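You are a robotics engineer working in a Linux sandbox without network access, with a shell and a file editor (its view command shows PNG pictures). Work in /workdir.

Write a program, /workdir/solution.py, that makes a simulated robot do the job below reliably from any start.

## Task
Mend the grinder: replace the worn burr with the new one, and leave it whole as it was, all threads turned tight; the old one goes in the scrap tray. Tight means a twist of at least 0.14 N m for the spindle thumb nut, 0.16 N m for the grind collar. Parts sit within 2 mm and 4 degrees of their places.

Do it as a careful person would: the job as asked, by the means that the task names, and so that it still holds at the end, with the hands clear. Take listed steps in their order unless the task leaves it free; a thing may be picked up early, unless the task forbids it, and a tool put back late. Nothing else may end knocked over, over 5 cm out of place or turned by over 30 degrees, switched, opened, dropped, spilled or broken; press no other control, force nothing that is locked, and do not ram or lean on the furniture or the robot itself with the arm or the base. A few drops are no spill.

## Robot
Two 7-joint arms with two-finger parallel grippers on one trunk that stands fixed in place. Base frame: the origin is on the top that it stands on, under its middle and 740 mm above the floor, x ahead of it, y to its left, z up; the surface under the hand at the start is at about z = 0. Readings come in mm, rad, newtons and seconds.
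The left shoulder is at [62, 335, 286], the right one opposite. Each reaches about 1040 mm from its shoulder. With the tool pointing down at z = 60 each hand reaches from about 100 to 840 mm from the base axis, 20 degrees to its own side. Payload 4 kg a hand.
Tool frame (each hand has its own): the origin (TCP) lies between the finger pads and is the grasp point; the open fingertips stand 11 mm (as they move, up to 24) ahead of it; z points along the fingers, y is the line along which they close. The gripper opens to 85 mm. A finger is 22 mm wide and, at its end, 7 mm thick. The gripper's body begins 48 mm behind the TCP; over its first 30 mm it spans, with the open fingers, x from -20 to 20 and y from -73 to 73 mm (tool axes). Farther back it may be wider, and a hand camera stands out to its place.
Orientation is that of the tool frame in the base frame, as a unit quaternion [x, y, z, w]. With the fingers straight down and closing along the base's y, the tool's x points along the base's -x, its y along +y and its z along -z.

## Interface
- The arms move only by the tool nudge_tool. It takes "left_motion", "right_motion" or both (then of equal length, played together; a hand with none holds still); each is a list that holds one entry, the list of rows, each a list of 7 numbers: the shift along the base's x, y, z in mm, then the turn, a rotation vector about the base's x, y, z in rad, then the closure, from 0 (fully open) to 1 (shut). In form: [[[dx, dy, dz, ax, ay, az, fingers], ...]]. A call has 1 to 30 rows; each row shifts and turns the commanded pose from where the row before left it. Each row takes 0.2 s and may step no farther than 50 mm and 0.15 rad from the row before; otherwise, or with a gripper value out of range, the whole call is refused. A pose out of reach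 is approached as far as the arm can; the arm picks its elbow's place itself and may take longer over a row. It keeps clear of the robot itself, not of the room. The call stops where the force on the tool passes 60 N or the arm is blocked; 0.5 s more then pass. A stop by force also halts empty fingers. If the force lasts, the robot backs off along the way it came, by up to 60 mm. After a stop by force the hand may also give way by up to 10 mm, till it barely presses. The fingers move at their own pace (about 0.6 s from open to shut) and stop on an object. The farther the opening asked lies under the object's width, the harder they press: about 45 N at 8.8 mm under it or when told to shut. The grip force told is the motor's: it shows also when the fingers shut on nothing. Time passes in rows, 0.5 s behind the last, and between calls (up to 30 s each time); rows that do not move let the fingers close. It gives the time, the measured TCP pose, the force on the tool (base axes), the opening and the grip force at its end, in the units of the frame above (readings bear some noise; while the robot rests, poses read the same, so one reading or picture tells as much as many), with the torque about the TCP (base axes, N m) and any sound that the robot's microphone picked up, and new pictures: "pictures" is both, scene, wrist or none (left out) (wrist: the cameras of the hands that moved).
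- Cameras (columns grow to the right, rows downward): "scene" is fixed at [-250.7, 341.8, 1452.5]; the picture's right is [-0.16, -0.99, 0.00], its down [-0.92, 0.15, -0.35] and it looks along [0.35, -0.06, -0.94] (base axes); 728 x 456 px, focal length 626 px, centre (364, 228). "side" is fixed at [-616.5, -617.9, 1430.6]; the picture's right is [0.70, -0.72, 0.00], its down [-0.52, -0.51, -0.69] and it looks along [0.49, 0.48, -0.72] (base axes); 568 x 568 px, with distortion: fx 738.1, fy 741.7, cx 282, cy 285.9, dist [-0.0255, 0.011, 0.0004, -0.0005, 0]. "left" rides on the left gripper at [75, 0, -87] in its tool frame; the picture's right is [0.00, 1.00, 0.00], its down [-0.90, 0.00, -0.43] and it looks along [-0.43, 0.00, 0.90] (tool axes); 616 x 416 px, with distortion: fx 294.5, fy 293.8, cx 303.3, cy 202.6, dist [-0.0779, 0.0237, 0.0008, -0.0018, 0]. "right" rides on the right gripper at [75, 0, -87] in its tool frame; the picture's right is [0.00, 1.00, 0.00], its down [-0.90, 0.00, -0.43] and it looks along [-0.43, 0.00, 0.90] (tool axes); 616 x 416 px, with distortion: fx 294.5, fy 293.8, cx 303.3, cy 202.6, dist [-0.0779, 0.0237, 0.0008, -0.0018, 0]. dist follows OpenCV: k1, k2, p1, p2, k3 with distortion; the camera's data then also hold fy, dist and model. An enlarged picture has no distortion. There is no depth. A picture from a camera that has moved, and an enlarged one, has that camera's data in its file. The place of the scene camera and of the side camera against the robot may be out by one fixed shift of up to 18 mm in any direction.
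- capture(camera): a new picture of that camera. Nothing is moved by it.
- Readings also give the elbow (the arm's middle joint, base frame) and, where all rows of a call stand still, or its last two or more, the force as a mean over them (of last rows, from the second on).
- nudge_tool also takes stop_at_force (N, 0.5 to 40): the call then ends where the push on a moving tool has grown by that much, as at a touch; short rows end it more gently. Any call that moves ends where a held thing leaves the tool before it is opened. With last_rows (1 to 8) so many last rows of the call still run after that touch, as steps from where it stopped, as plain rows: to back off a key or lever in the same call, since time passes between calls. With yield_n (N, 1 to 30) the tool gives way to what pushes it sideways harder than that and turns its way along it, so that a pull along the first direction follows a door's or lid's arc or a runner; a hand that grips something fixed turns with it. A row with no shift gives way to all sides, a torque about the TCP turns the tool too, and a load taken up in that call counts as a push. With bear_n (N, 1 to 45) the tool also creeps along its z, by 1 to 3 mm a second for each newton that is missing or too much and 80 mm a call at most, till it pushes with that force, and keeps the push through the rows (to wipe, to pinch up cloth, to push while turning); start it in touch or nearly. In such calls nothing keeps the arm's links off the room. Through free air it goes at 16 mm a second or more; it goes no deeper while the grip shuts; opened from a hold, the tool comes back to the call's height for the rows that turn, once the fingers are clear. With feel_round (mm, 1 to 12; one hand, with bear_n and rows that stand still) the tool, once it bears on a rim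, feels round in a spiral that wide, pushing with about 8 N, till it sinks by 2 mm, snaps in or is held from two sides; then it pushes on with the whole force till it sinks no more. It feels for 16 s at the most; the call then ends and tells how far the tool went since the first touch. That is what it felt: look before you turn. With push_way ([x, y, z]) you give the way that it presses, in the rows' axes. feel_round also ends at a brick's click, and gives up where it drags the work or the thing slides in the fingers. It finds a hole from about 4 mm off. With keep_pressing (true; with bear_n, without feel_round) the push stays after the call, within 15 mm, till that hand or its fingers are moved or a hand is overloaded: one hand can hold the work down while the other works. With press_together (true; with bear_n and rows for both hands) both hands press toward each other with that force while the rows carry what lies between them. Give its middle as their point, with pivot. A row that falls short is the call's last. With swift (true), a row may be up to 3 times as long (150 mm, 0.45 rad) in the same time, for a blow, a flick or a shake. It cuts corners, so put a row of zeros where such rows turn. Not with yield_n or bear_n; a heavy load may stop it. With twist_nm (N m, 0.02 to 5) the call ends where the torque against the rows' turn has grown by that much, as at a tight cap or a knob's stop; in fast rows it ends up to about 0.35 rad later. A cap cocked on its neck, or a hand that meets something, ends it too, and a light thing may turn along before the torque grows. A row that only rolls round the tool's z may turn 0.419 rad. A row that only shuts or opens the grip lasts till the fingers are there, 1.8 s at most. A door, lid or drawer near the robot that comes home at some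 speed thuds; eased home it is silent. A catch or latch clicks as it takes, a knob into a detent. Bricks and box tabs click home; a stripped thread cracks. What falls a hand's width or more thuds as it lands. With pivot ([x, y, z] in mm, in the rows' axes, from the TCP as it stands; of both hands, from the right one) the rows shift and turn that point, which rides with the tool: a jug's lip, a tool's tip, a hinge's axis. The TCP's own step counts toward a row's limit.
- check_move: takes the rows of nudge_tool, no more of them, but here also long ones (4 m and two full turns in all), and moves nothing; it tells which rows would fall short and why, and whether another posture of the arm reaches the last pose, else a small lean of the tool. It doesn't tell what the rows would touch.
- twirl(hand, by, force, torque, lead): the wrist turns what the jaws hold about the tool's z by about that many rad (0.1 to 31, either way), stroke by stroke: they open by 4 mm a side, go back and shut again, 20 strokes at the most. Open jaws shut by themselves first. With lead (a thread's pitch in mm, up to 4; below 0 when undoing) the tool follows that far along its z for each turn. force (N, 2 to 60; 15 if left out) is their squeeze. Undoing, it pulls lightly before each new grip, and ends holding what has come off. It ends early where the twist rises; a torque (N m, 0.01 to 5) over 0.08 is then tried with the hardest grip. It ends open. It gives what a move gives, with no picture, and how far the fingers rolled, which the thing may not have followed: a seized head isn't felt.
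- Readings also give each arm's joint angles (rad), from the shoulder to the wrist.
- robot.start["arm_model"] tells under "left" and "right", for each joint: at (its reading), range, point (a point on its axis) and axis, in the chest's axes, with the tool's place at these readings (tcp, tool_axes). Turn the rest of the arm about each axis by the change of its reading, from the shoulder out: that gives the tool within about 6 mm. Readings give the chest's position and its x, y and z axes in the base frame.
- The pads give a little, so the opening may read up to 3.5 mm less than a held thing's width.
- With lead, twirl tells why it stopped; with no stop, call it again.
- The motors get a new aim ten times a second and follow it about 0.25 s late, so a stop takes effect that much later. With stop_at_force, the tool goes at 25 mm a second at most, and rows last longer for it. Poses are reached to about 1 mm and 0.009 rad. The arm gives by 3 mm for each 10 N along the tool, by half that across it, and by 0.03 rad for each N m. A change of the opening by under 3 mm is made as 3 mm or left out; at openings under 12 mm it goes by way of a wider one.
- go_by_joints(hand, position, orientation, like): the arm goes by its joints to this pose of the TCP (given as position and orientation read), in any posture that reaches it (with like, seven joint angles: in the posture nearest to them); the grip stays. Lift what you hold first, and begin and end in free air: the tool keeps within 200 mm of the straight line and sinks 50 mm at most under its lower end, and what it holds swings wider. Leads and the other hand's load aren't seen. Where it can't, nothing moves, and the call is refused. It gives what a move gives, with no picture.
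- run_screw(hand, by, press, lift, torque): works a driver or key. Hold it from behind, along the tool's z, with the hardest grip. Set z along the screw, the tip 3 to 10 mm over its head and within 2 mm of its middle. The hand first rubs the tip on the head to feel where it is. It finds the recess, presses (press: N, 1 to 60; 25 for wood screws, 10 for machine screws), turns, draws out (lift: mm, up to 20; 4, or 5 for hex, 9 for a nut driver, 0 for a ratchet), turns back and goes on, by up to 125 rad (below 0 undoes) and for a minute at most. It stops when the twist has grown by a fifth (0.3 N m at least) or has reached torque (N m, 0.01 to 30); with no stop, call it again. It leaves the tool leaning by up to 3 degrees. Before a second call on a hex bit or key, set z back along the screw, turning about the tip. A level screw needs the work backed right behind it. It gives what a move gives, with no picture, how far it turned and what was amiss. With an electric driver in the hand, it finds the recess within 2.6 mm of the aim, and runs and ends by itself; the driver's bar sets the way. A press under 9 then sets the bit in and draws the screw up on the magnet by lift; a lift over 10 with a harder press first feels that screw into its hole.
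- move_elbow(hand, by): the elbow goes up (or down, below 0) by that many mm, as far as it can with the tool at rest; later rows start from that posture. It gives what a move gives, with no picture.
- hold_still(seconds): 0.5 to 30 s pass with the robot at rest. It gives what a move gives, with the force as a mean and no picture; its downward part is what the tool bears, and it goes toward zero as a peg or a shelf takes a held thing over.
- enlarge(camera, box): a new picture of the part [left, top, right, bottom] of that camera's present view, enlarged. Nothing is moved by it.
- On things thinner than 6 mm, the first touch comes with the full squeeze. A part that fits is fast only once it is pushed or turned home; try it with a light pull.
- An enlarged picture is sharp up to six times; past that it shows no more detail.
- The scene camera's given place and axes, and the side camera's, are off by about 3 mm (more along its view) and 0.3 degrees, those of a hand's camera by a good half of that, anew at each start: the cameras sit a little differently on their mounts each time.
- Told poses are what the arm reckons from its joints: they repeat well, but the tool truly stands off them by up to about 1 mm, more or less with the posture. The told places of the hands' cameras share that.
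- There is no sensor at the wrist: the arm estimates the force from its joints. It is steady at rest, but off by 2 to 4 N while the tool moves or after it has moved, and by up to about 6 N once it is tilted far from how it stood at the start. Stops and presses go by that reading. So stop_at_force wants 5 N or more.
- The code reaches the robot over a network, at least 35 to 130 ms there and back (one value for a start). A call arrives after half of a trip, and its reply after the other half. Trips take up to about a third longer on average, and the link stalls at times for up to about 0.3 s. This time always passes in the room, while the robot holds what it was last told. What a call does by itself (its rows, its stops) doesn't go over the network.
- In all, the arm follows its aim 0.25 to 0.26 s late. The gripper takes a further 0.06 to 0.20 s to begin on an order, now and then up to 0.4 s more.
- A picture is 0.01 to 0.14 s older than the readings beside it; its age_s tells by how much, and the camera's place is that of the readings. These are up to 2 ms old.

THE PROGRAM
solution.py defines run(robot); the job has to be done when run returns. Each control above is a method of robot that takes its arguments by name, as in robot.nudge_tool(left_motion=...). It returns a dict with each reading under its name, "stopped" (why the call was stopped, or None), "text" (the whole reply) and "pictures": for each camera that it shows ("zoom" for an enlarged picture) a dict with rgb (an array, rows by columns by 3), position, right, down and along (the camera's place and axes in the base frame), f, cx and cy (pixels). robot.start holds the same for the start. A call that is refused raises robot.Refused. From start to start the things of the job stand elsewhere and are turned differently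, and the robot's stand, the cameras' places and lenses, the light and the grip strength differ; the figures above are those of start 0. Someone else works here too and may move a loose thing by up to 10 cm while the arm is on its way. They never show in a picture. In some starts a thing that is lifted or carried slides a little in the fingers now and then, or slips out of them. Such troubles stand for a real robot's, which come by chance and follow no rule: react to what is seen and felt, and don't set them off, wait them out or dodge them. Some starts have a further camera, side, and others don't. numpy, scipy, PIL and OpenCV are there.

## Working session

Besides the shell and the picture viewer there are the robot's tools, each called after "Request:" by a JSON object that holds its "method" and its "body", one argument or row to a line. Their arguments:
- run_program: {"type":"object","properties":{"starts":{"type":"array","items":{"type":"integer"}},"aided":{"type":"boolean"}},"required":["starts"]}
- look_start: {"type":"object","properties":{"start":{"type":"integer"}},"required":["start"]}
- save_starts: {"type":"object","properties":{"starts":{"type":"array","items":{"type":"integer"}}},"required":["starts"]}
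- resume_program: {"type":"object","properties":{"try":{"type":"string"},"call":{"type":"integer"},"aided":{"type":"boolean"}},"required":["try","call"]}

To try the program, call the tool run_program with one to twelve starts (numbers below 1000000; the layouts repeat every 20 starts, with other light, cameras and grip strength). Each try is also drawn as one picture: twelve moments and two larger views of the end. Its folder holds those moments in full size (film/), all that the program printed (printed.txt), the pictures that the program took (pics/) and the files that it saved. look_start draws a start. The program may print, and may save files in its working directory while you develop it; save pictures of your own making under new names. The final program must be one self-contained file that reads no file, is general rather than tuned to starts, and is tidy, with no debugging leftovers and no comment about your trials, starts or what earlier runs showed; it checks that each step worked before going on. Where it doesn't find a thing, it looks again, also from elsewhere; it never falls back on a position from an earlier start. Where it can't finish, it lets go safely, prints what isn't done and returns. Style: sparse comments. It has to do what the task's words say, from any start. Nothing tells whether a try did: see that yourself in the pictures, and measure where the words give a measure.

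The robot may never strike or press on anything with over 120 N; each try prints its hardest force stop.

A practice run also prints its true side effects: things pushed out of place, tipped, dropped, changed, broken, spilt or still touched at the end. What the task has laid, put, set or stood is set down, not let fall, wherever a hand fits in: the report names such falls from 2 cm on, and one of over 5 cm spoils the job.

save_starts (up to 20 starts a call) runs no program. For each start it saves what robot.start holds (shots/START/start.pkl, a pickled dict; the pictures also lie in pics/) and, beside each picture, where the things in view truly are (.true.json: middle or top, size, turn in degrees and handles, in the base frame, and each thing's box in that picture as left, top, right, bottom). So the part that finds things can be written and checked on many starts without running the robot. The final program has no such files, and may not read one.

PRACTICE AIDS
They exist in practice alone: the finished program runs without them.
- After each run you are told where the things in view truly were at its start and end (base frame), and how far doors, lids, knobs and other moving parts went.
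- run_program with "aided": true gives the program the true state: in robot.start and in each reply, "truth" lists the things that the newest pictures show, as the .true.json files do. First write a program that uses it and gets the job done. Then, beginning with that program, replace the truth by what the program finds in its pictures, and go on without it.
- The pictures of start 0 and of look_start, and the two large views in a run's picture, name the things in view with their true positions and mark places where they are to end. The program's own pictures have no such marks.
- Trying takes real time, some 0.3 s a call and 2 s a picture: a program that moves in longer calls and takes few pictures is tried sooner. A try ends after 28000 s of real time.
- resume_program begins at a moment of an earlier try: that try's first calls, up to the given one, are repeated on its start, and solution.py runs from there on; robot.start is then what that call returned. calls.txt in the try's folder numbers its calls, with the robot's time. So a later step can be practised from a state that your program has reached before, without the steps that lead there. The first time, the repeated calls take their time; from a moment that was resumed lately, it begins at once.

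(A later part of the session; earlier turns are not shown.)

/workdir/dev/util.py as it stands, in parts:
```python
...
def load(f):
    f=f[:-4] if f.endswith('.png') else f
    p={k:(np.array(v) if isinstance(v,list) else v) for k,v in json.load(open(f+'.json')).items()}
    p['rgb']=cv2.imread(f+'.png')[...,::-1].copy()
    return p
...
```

```bash
cd /workdir; ls; ls runs; cat dev/lib.py; cat dev/vis0.py; cat dev/util.py; cat dev/mont.py; cat dev/mk.sh
```

```text
dev
pics
runs
shots
solution.py
start0
v
002_start11
003_start14
004_start14
005_start14
006_start14
007_start14
008_start14
009_start14
010_start14
011_start14
012_start14
013_start14
014_start14
015_start20
015_start23
015_start24
015_start27
015_start31
015_start32
import numpy as np, cv2
np.set_printoptions(suppress=True, precision=3, linewidth=200)
from scipy.spatial.transform import Rotation as Rot

DOWN = np.diag([-1.0, 1.0, -1.0])
def down(yaw):
    return Rot.from_euler('z', yaw).as_matrix() @ DOWN
def tip(w):
    return 11 + np.sqrt(57**2 - (w/2-5.3)**2) - 43.2

class H:
    def __init__(s, robot, name, grip=0.0):
        s.robot, s.name, s.c = robot, name, grip
        s.read(robot.start)
    def read(s, r):
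        n = s.name
        s.r = r
        s.p = np.array(r[n+'_position']); s.R = Rot.from_quat(r[n+'_orientation']).as_matrix()
        s.w = r[n+'_width']; s.F = np.array(r[n+'_contact_force']); s.M = np.array(r[n+'_moment']); s.q = np.array(r[n+'_joint angles'])
        return r
    def show(s, tag=''):
        r = s.r
        extra = [l for l in r['text'].split('\n') if not l.startswith(('left_', 'right_', 'chest', 't:', 'left joints', 'right joints'))]
        rv = Rot.from_matrix(s.R @ DOWN.T).as_rotvec()
        print(tag, 't', r['t'], 'p', s.p, 'rv', rv.round(3), 'w', s.w, 'g', r[s.name+'_gripper_force'], 'F', s.F, 'M', s.M, 'q7', s.q[6], extra or '')
    def rows(s, rows, **k):
        return s.read(s.robot.nudge_tool(**{s.name+'_motion': [[list(map(float, r)) for r in rows]]}, **k))
    def move(s, p=None, R=None, step=40, c=None, rs=0.14, **k):
        if c is not None: s.c = c
        d = np.zeros(3) if p is None else np.array(p, float) - s.p
        a = np.zeros(3) if R is None else Rot.from_matrix(R @ s.R.T).as_rotvec()
        n = int(max(1, np.ceil(np.linalg.norm(d)/step), np.ceil(np.linalg.norm(a)/rs)))
        rows = [[*(d/n), *(a/n), s.c]]*n
        for i in range(0, n, 30):
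            r = s.rows(rows[i:i+30], **k)
            if r['stopped']: break
        return r
    def by(s, d, **k):
        return s.move(s.p + np.array(d, float), **k)
    def grip(s, w):
        s.c = float(np.clip(1 - w/85, 0, 1))
        return s.rows([[0]*6+[s.c]])

def truth(r):
    return {t['name']: t for t in r.get('truth', [])}
def showtruth(r, skip=('grinder leaflet', 'decaf scrap', 'scrap tray')):
    for n, t in truth(r).items():
        if n not in skip: print('   ', n, t.get('centre'), t.get('yaw'), t.get('tilt'), t.get('foot_top_z'))
def proj(pic, P):
    d = np.array(P, float) - pic['position']
    x, y = d @ pic['right'] / (d @ pic['along']), d @ pic['down'] / (d @ pic['along'])
    return np.array([pic['cx'] + pic['f']*x, pic['cy'] + pic.get('fy', pic['f'])*y])
CAMR = np.array([[0, 1, 0], [-0.902, 0, -0.431], [-0.431, 0, 0.902]]).T
def lookpose(eye, target, up=(0, 0, 1)):
    a = np.array(target, float) - eye; a /= np.linalg.norm(a)
    r = np.cross(a, up); r /= np.linalg.norm(r)
    d = np.cross(a, r)
    R = np.array([r, d, a]).T @ CAMR.T
    R = Rot.from_matrix(R).as_matrix()
    return np.array(eye, float) - R @ np.array([75, 0, -87.]), R
def zoom(robot, cam, pic, P, half):
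    u, v = proj(pic, P)
    hh = half*416/616
    return robot.enlarge(camera=cam, box=[int(u-half), int(v-hh), int(u+half), int(v+hh)])
def both(robot, tag, P, half=70, top=True):
    r = robot.capture(camera='right')
    print(tag); showtruth(r, skip=('grinder leaflet', 'decaf scrap', 'scrap tray', 'new burr', 'decaf grinder body'))
    zoom(robot, 'right', r['pictures']['right'], P, half)
    if top:
        r = robot.capture(camera='left')
        zoom(robot, 'left', r['pictures']['left'], P, half*1.5)
def exact(L, p, R):
    for i in range(3):
        L.move(p, R)
        if np.abs(L.p-p).max() < 0.35: break
def tr(robot, *names, cam='left'):
    r = robot.capture(camera=cam)
    for n, t in truth(r).items():
        if any(k in n for k in names): print('   ', n, t['centre'], t['yaw'], t['tilt'], t['foot_top_z'])
import cv2
import numpy as np
from scipy.optimize import least_squares
from scipy.spatial.transform import Rotation

UP = np.array([0.0, 0.0, 1.0])

def unit(v):
    return v / np.linalg.norm(v, axis=-1, keepdims=True)

def plane_axes(normal):
    a = unit(np.cross([0.0, 1.0, 0.0] if abs(normal[1]) < 0.9 else [0.0, 0.0, 1.0], normal))
    return a, np.cross(normal, a)

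class View:
    def __init__(self, picture, shift=0.0):
        self.rgb = np.ascontiguousarray(picture["rgb"])
        self.origin = np.array(picture["position"], float) + shift
        self.axes = np.array([picture["right"], picture["down"], picture["along"]], float)
        self.f = np.array([picture["f"], picture.get("fy", picture["f"])], float)
        self.c = np.array([picture["cx"], picture["cy"]], float) - 0.5
        self.dist = np.array(picture.get("dist", np.zeros(5)), float)
        self._edges = None

    def project(self, points):
        d = (np.asarray(points, float) - self.origin) @ self.axes.T
        xy = np.clip(d[..., :2] / np.maximum(d[..., 2:], 1e-3), -2, 2)
        x, y = xy[..., 0], xy[..., 1]
        k1, k2, p1, p2, k3 = self.dist
        r2 = x * x + y * y
        k = 1 + r2 * (k1 + r2 * (k2 + r2 * k3))
        bent = [x * k + 2 * p1 * x * y + p2 * (r2 + 2 * x * x), y * k + p1 * (r2 + 2 * y * y) + 2 * p2 * x * y]
        return np.stack(bent, -1) * self.f + self.c

    def rays(self, pixels):
        xy = (np.asarray(pixels, float).reshape(-1, 1, 2) - self.c) / self.f
        xy = cv2.undistortPoints(xy, np.eye(3), self.dist)[:, 0]
        return np.c_[xy, np.ones(len(xy))] @ self.axes

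    def hit(self, rays, point, normal=UP):
        return self.origin + rays * ((point - self.origin) @ normal / (rays @ normal))[:, None]

    def edges(self):
        if self._edges is None:
            img = cv2.GaussianBlur(np.sqrt(self.rgb.astype(np.float32) + 8), (0, 0), 1.0 if self.dist.any() else 1.5)
            gx, gy = (cv2.Sobel(img, cv2.CV_32F, i, 1 - i) / 8 for i in (1, 0))
            a, b = (gx * gx - gy * gy).sum(2), 2 * (gx * gy).sum(2)
            size = np.sqrt(((gx * gx + gy * gy).sum(2) + np.hypot(a, b)) / 2)
            v, u = np.nonzero(size > max(4 * np.percentile(size, 30), 0.06))
            angle = np.arctan2(b[v, u], a[v, u]) / 2
            across = np.c_[np.cos(angle), np.sin(angle)]
            uv, mid = np.c_[u, v].astype(float), size[v, u]
            low, high = (pick(size, uv + s * across) for s in (-1, 1))
            top = (mid > low) & (mid >= high)
            uv = (uv + across * (0.5 * (low - high) / np.minimum(low + high - 2 * mid, -1e-9))[:, None])[top]
            self._edges = self.rays(uv), self.rays(uv + across[top, ::-1] * [-1, 1])
        return self._edges

from scipy.ndimage import map_coordinates
def pick(image, uv):
    return map_coordinates(image, [uv[..., 1], uv[..., 0]], order=1, mode="constant")

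def circle_peaks(view, centre, radii, reach, count=3, normal=UP):
    a, b = plane_axes(normal)
    cell = max(0.4, 0.6 * np.linalg.norm(centre - view.origin) / view.f[0])
    half = int((reach + max(radii)) / cell) + 5
    first, second = (view.hit(r, centre, normal) - centre for r in view.edges())
    step = (second - first) @ np.c_[a, b]
    ij = np.rint(first @ np.c_[a, b] / cell).astype(int) + half
    inside = ((ij >= 0) & (ij <= 2 * half)).all(1)
    angle = 2 * np.arctan2(step[:, 0], -step[:, 1])
    n = int(max(radii) / cell) + 4
    i, j = np.mgrid[-n:n + 1, -n:n + 1] * cell
    ring = sum(np.exp(-0.5 * ((np.hypot(i, j) - r) / (1.4 * cell)) ** 2) / (2 * np.pi * r) for r in radii) / len(radii)
    score = 0
    for wave in (np.cos, np.sin):
        votes = np.zeros((2 * half + 1,) * 2, np.float32)
        np.add.at(votes, tuple(ij[inside].T), (np.linalg.norm(step, axis=1) * wave(angle))[inside])
        score = score + cv2.filter2D(votes, -1, ring * wave(2 * np.arctan2(j, i)), borderType=cv2.BORDER_CONSTANT)
    i, j = np.mgrid[-half:half + 1, -half:half + 1] * cell
    score[np.hypot(i, j) > reach] = 0
    peaks = []
    for _ in range(count):
        k = np.unravel_index(score.argmax(), score.shape)
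        if score[k] < 0.15:
            break
        peaks.append((centre + i[k] * a + j[k] * b, score[k]))
        score[np.hypot(i - i[k], j - j[k]) < 3 + 2 * cell] = 0
    return peaks

def fit_face(view, centre, radii, normal=UP, tilt_axis=None, free=False):
    first, second = view.edges()
    radii = np.array(radii)
    fine = max(0.45, np.linalg.norm(centre - view.origin) / view.f[0])
    near = np.linalg.norm(view.hit(first, centre, normal) - centre, axis=1) < radii.max() * 1.3 + 3
    first, second = first[near], second[near]
    a, b = plane_axes(normal)
    def pose(x):
        c = centre + x[0] * a + x[1] * b
        c = c + (view.origin - c) * x[2] / ((view.origin - c) @ normal)
        return c, normal if tilt_axis is None else Rotation.from_rotvec(tilt_axis * x[3] / 30).apply(normal)
    def misfit(x, rays, target):
        c, n = pose(x)
        return np.r_[np.linalg.norm(view.hit(rays, c, n) - c, axis=1) - target, 0.05 * x[2:]]
    x = np.zeros(4)
    for window in fine * np.array([3, 2.2, 1.6, 1.2, 1.2]):
        c, n = pose(x)
        d = view.hit(first, c, n) - c
        which = np.abs(np.linalg.norm(d, axis=1)[:, None] - radii).argmin(1)
        tangent = np.abs((unit(d) * unit(view.hit(second, c, n) - c - d)).sum(1)) < 0.65
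        use = tangent & (np.abs(np.linalg.norm(d, axis=1) - radii[which]) < window)
        if use.sum() < 15:
            return centre, normal, 0.0
        x = least_squares(misfit, x, args=(first[use], radii[which[use]]), loss="cauchy", f_scale=window / 2).x
    sector = (np.arctan2(d @ b, d @ a) / np.pi * 18 % 36).astype(int)
    support = len(set(zip(which[use], sector[use]))) / 36 / len(radii)
    c, n = pose(x)
    fit_face.info = [np.median((np.linalg.norm(view.hit(first, c, n) - c, axis=1))[use & (which == k)]).round(2) for k in range(len(radii))]
    return c, n, support
import json,glob,cv2,numpy as np
def load(f):
    f=f[:-4] if f.endswith('.png') else f
    p={k:(np.array(v) if isinstance(v,list) else v) for k,v in json.load(open(f+'.json')).items()}
    p['rgb']=cv2.imread(f+'.png')[...,::-1].copy()
    return p
def pic(run,name): return load(glob.glob('/workdir/runs/%s*/pics/%s*.png'%(run,name))[0])
def ray(p,u,v):
    K=np.array([[p['f'],0,p['cx']],[0,p.get('fy',p['f']),p['cy']],[0,0,1]])
    x,y=cv2.undistortPoints(np.array([[[u,v]]],float),K,p.get('dist',np.zeros(5)))[0,0]
    d=p['along']+x*p['right']+y*p['down']; return p['position'],d/np.linalg.norm(d)
def tri(rs):
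    A=sum(np.eye(3)-np.outer(d,d) for o,d in rs); b=sum((np.eye(3)-np.outer(d,d))@o for o,d in rs)
    return np.linalg.solve(A,b).round(1)
import sys,glob,cv2,numpy as np
run=sorted(glob.glob('/workdir/runs/%03d_*'%int(sys.argv[1])))[0]
pat=sys.argv[2] if len(sys.argv)>2 else '*zoom*'
cols=int(sys.argv[3]) if len(sys.argv)>3 else 2
sc=float(sys.argv[4]) if len(sys.argv)>4 else 1
fs=[]
for p in pat.split(','): fs+=sorted(glob.glob(run+'/pics/'+p+'.png'))
ims=[]
for f in fs:
    im=cv2.imread(f); im=cv2.resize(im,(int(616*sc),int(416*sc)),interpolation=cv2.INTER_AREA)
    cv2.putText(im,f.split('/')[-1][:-4],(5,18),0,.6,(0,255,255),2); ims.append(im)
while len(ims)%cols: ims.append(ims[0]*0)
cv2.imwrite('/workdir/v/m.png',np.vstack([np.hstack(ims[i:i+cols]) for i in range(0,len(ims),cols)]))
print(len(fs))
#!/bin/bash
cat /workdir/dev/lib.py - > /workdir/solution.py
```

View /workdir/start0/pics/000_scene.png

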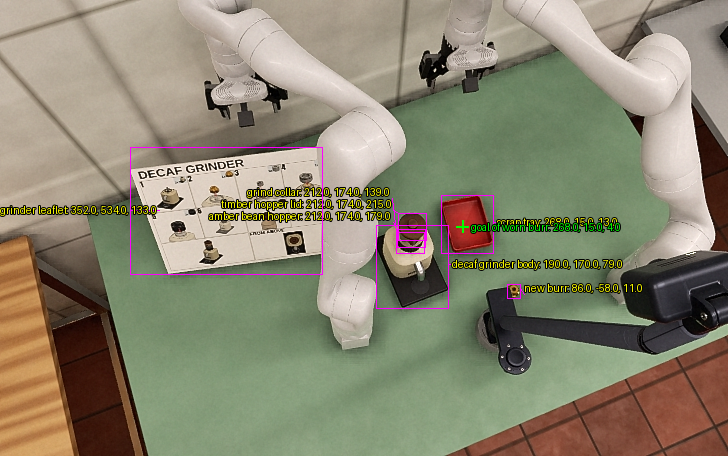

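```bash
cd /workdir; ls shots/0 shots/0/pics; cat shots/0/pics/*scene*.true.json | head -c 3000; cat > dev/layouts.py <<'E'
import pickle,json,glob,numpy as np,cv2
ims=[]
for n in range(20):
    s=pickle.load(open(f'shots/{n}/start.pkl','rb'))
    T={}
    for f in glob.glob(f'shots/{n}/pics/*.true.json'):
        j=json.load(open(f))
        for t in (j if isinstance(j,list) else j['things']): T[t['name']]=t
    g=lambda k:(T[k].get('centre') or T[k].get('top'), T[k].get('yaw')) if k in T else None
    print(n,list(s['pictures']),'lid',g('timber hopper lid'),'burr',g('new burr'),'tray',g('scrap tray'),'leaf',g('grinder leaflet'),'L',s['left_position'],'R',s['right_position'])
    ims.append(cv2.resize(s['pictures']['scene']['rgb'][...,::-1],(485,304),interpolation=cv2.INTER_AREA))
    cv2.putText(ims[-1],str(n),(5,20),0,.7,(0,255,255),2)
cv2.imwrite('v/m.png',np.vstack([np.hstack(ims[i:i+4]) for i in range(0,20,4)]))
E
python3 dev/layouts.py
```

```text
shots/0:
pics
start.pkl

shots/0/pics:
000_left.json
000_left.png
000_left.true.json
000_right.json
000_right.png
000_right.true.json
000_scene.json
000_scene.png
000_scene.true.json
000_side.json
000_side.png
000_side.true.json
{"time_s": 0.0, "things": [{"name": "new burr", "centre": [86.0, -58.0, 11.0], "size": [32.0, 32.0, 22.0], "yaw": 42.0, "tilt": 0, "foot_top_z": [0.0, 22.0], "box": [507, 284, 520, 298]}, {"name": "amber bean hopper", "centre": [212.0, 174.0, 179.0], "size": [58.0, 58.0, 56.0], "yaw": -78.0, "tilt": 0, "foot_top_z": [151.0, 207.0], "box": [397, 229, 425, 247]}, {"name": "timber hopper lid", "centre": [212.0, 174.0, 215.0], "size": [59.0, 59.0, 28.0], "yaw": -78.0, "tilt": 0, "foot_top_z": [201.0, 229.0], "box": [398, 213, 426, 240]}, {"name": "grind collar", "centre": [212.0, 174.0, 139.0], "size":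 [59.0, 59.0, 36.0], "yaw": -78.0, "tilt": 0, "foot_top_z": [121.0, 157.0], "box": [396, 232, 424, 253]}, {"name": "decaf scrap", "top": [268.0, 15.0, 4.0], "size": [124.0, 94.0], "yaw": 2.0}, {"name": "grinder leaflet", "centre": [352.0, 534.0, 133.0], "size": [420.0, 193.0, 265.0], "yaw": -91.0, "tilt": 0, "foot_top_z": [0.0, 265.0], "box": [130, 147, 322, 274]}, {"name": "scrap tray", "centre": [268.0, 15.0, 13.0], "size": [130.0, 100.0, 25.0], "yaw": 2.0, "tilt": 0, "foot_top_z": [0.0, 25.0], "box": [441, 195, 493, 253]}, {"name": "decaf grinder body", "centre": [190.0, 170.0, 79.0], "size": [120.0, 185.0, 158.0], "yaw": -78.0, "tilt": 0, "foot_top_z": [0.0, 158.0], "box": [376, 225, 448, 308]}]}0 ['scene', 'right', 'left', 'side'] lid ([212.0, 174.0, 215.0], -78.0) burr ([86.0, -58.0, 11.0], 42.0) tray ([268.0, 15.0, 13.0], 2.0) leaf ([352.0, 534.0, 133.0], -91.0) L [424.3, 461.3, 409.4] R [456.9, 51.7, 361.9]
1 ['scene', 'right', 'left', 'side'] lid ([234.0, 204.0, 215.0], -83.0) burr ([150.0, 27.0, 11.0], 151.0) tray ([278.0, -83.0, 13.0], -83.0) leaf None L [306.3, 342.9, 462.9] R [376.0, 17.9, 362.1]
2 ['scene', 'right', 'left', 'side'] lid ([328.0, 124.0, 215.0], -85.0) burr ([400.0, 22.0, 11.0], 121.0) tray None leaf ([548.0, 340.0, 133.0], -77.0) L [332.0, 176.5, 406.3] R [373.3, -47.7, 448.8]
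3 ['scene', 'right', 'left', 'side'] lid ([267.0, 247.0, 215.0], -88.0) burr ([6.0, 111.0, 11.0], 68.0) tray ([286.0, -43.0, 13.0], -88.0) leaf ([408.0, 607.0, 133.0], -88.0) L [302.0, 451.9, 444.2] R [456.7, 55.6, 363.3]
4 ['scene', 'right', 'left', 'side'] lid ([343.0, 28.0, 215.0], -99.0) burr ([96.0, -75.0, 11.0], 89.0) tray ([313.0, -157.0, 13.0], -30.0) leaf None L [367.8, 79.6, 414.3] R [320.0, -197.3, 442.4]
5 ['scene', 'right', 'left', 'side'] lid ([341.0, 191.0, 215.0], -79.0) burr ([233.0, -6.0, 11.0], 176.0) tray ([407.0, -92.0, 13.0], -79.0) leaf None L [283.8, 245.6, 434.9] R [373.1, -48.8, 443.2]
6 ['scene', 'right', 'left', 'side'] lid ([372.0, 185.0, 215.0], -90.0) burr ([163.0, 18.0, 11.0], 30.0) tray ([393.0, 30.0, 13.0], -31.0) leaf ([599.0, 534.0, 133.0], -82.0) L [373.8, 394.5, 446.9] R [372.9, -46.6, 405.2]
7 ['scene', 'right', 'left', 'side'] lid ([275.0, 60.0, 215.0], -91.0) burr ([120.0, -21.0, 11.0], 128.0) tray None leaf None L [364.3, 93.9, 362.3] R [332.2, -176.4, 484.5]
8 ['scene', 'right', 'left', 'side'] lid ([282.0, 66.0, 215.0], -103.0) burr ([126.0, -1.0, 11.0], -83.0) tray None leaf ([505.0, 332.0, 133.0], -97.0) L [320.9, 196.9, 463.8] R [363.0, -99.9, 385.2]
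9 ['scene', 'right', 'left', 'side'] lid ([347.0, 181.0, 215.0], -84.0) burr ([433.0, 79.0, 11.0], -116.0) tray ([298.0, -85.0, 13.0], -129.0) leaf ([580.0, 414.0, 133.0], -76.0) L [397.7, 370.8, 436.7] R [369.2, -70.9, 362.5]
10 ['scene', 'right', 'left', 'side'] lid ([252.0, 204.0, 215.0], -76.0) burr ([146.0, 46.0, 11.0], -58.0) tray ([330.0, -75.0, 13.0], -76.0) leaf None L [246.1, 284.3, 479.2] R [376.2, 7.5, 441.7]
11 ['scene', 'right', 'left', 'side'] lid ([550.0, -103.0, 215.0], 175.0) burr ([509.0, 121.0, 11.0], -140.0) tray None leaf None L [352.7, 130.9, 441.7] R [323.4, -192.6, 466.1]
12 ['scene', 'right', 'left', 'side'] lid ([144.0, 84.0, 215.0], 15.0) burr ([337.0, -59.0, 11.0], 134.0) tray ([422.0, 167.0, 13.0], 15.0) leaf None L [382.2, 257.3, 386.3] R [457.1, -51.4, 362.3]
13 ['scene', 'right', 'left', 'side'] lid ([318.0, 146.0, 215.0], -102.0) burr ([144.0, 69.0, 11.0], 100.0) tray ([269.0, -140.0, 13.0], -102.0) leaf None L [316.1, 205.5, 398.8] R [367.5, -81.3, 411.2]
14 ['scene', 'right', 'left', 'side'] lid ([294.0, 134.0, 215.0], -90.0) burr ([226.0, -18.0, 11.0], -80.0) tray ([303.0, -156.0, 13.0], -90.0) leaf None L [327.1, 185.4, 463.9] R [362.7, -97.6, 362.7]
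15 ['scene', 'right', 'left', 'side'] lid ([383.0, 131.0, 215.0], -103.0) burr ([278.0, 22.0, 11.0], 9.0) tray ([328.0, -154.0, 13.0], -103.0) leaf None L [327.1, 185.8, 491.2] R [453.0, -77.9, 362.4]
16 ['scene', 'right', 'left', 'side'] lid ([273.0, 81.0, 215.0], -85.0) burr ([215.0, -80.0, 11.0], 120.0) tray ([311.0, -207.0, 13.0], -85.0) leaf ([452.0, 413.0, 133.0], -84.0) L [350.4, 137.6, 414.1] R [348.0, -140.1, 443.7]
17 ['scene', 'right', 'left', 'side'] lid ([411.0, 117.0, 215.0], -104.0) burr ([263.0, -59.0, 11.0], 96.0) tray ([383.0, -44.0, 13.0], 75.0) leaf None L [304.8, 220.4, 422.1] R [357.8, -113.9, 416.2]
18 ['scene', 'right', 'left', 'side'] lid ([387.0, 119.0, 215.0], -120.0) burr ([197.0, 104.0, 11.0], -66.0) tray ([250.0, -137.0, 13.0], -120.0) leaf None L [327.5, 184.5, 475.5] R [367.0, -83.3, 435.3]
19 ['scene', 'right', 'left', 'side'] lid ([251.0, 130.0, 215.0], -90.0) burr ([287.0, 2.0, 11.0], 112.0) tray None leaf ([504.0, 381.0, 133.0], -92.0) L [321.5, 195.2, 449.6] R [372.8, -51.2, 456.8]
```

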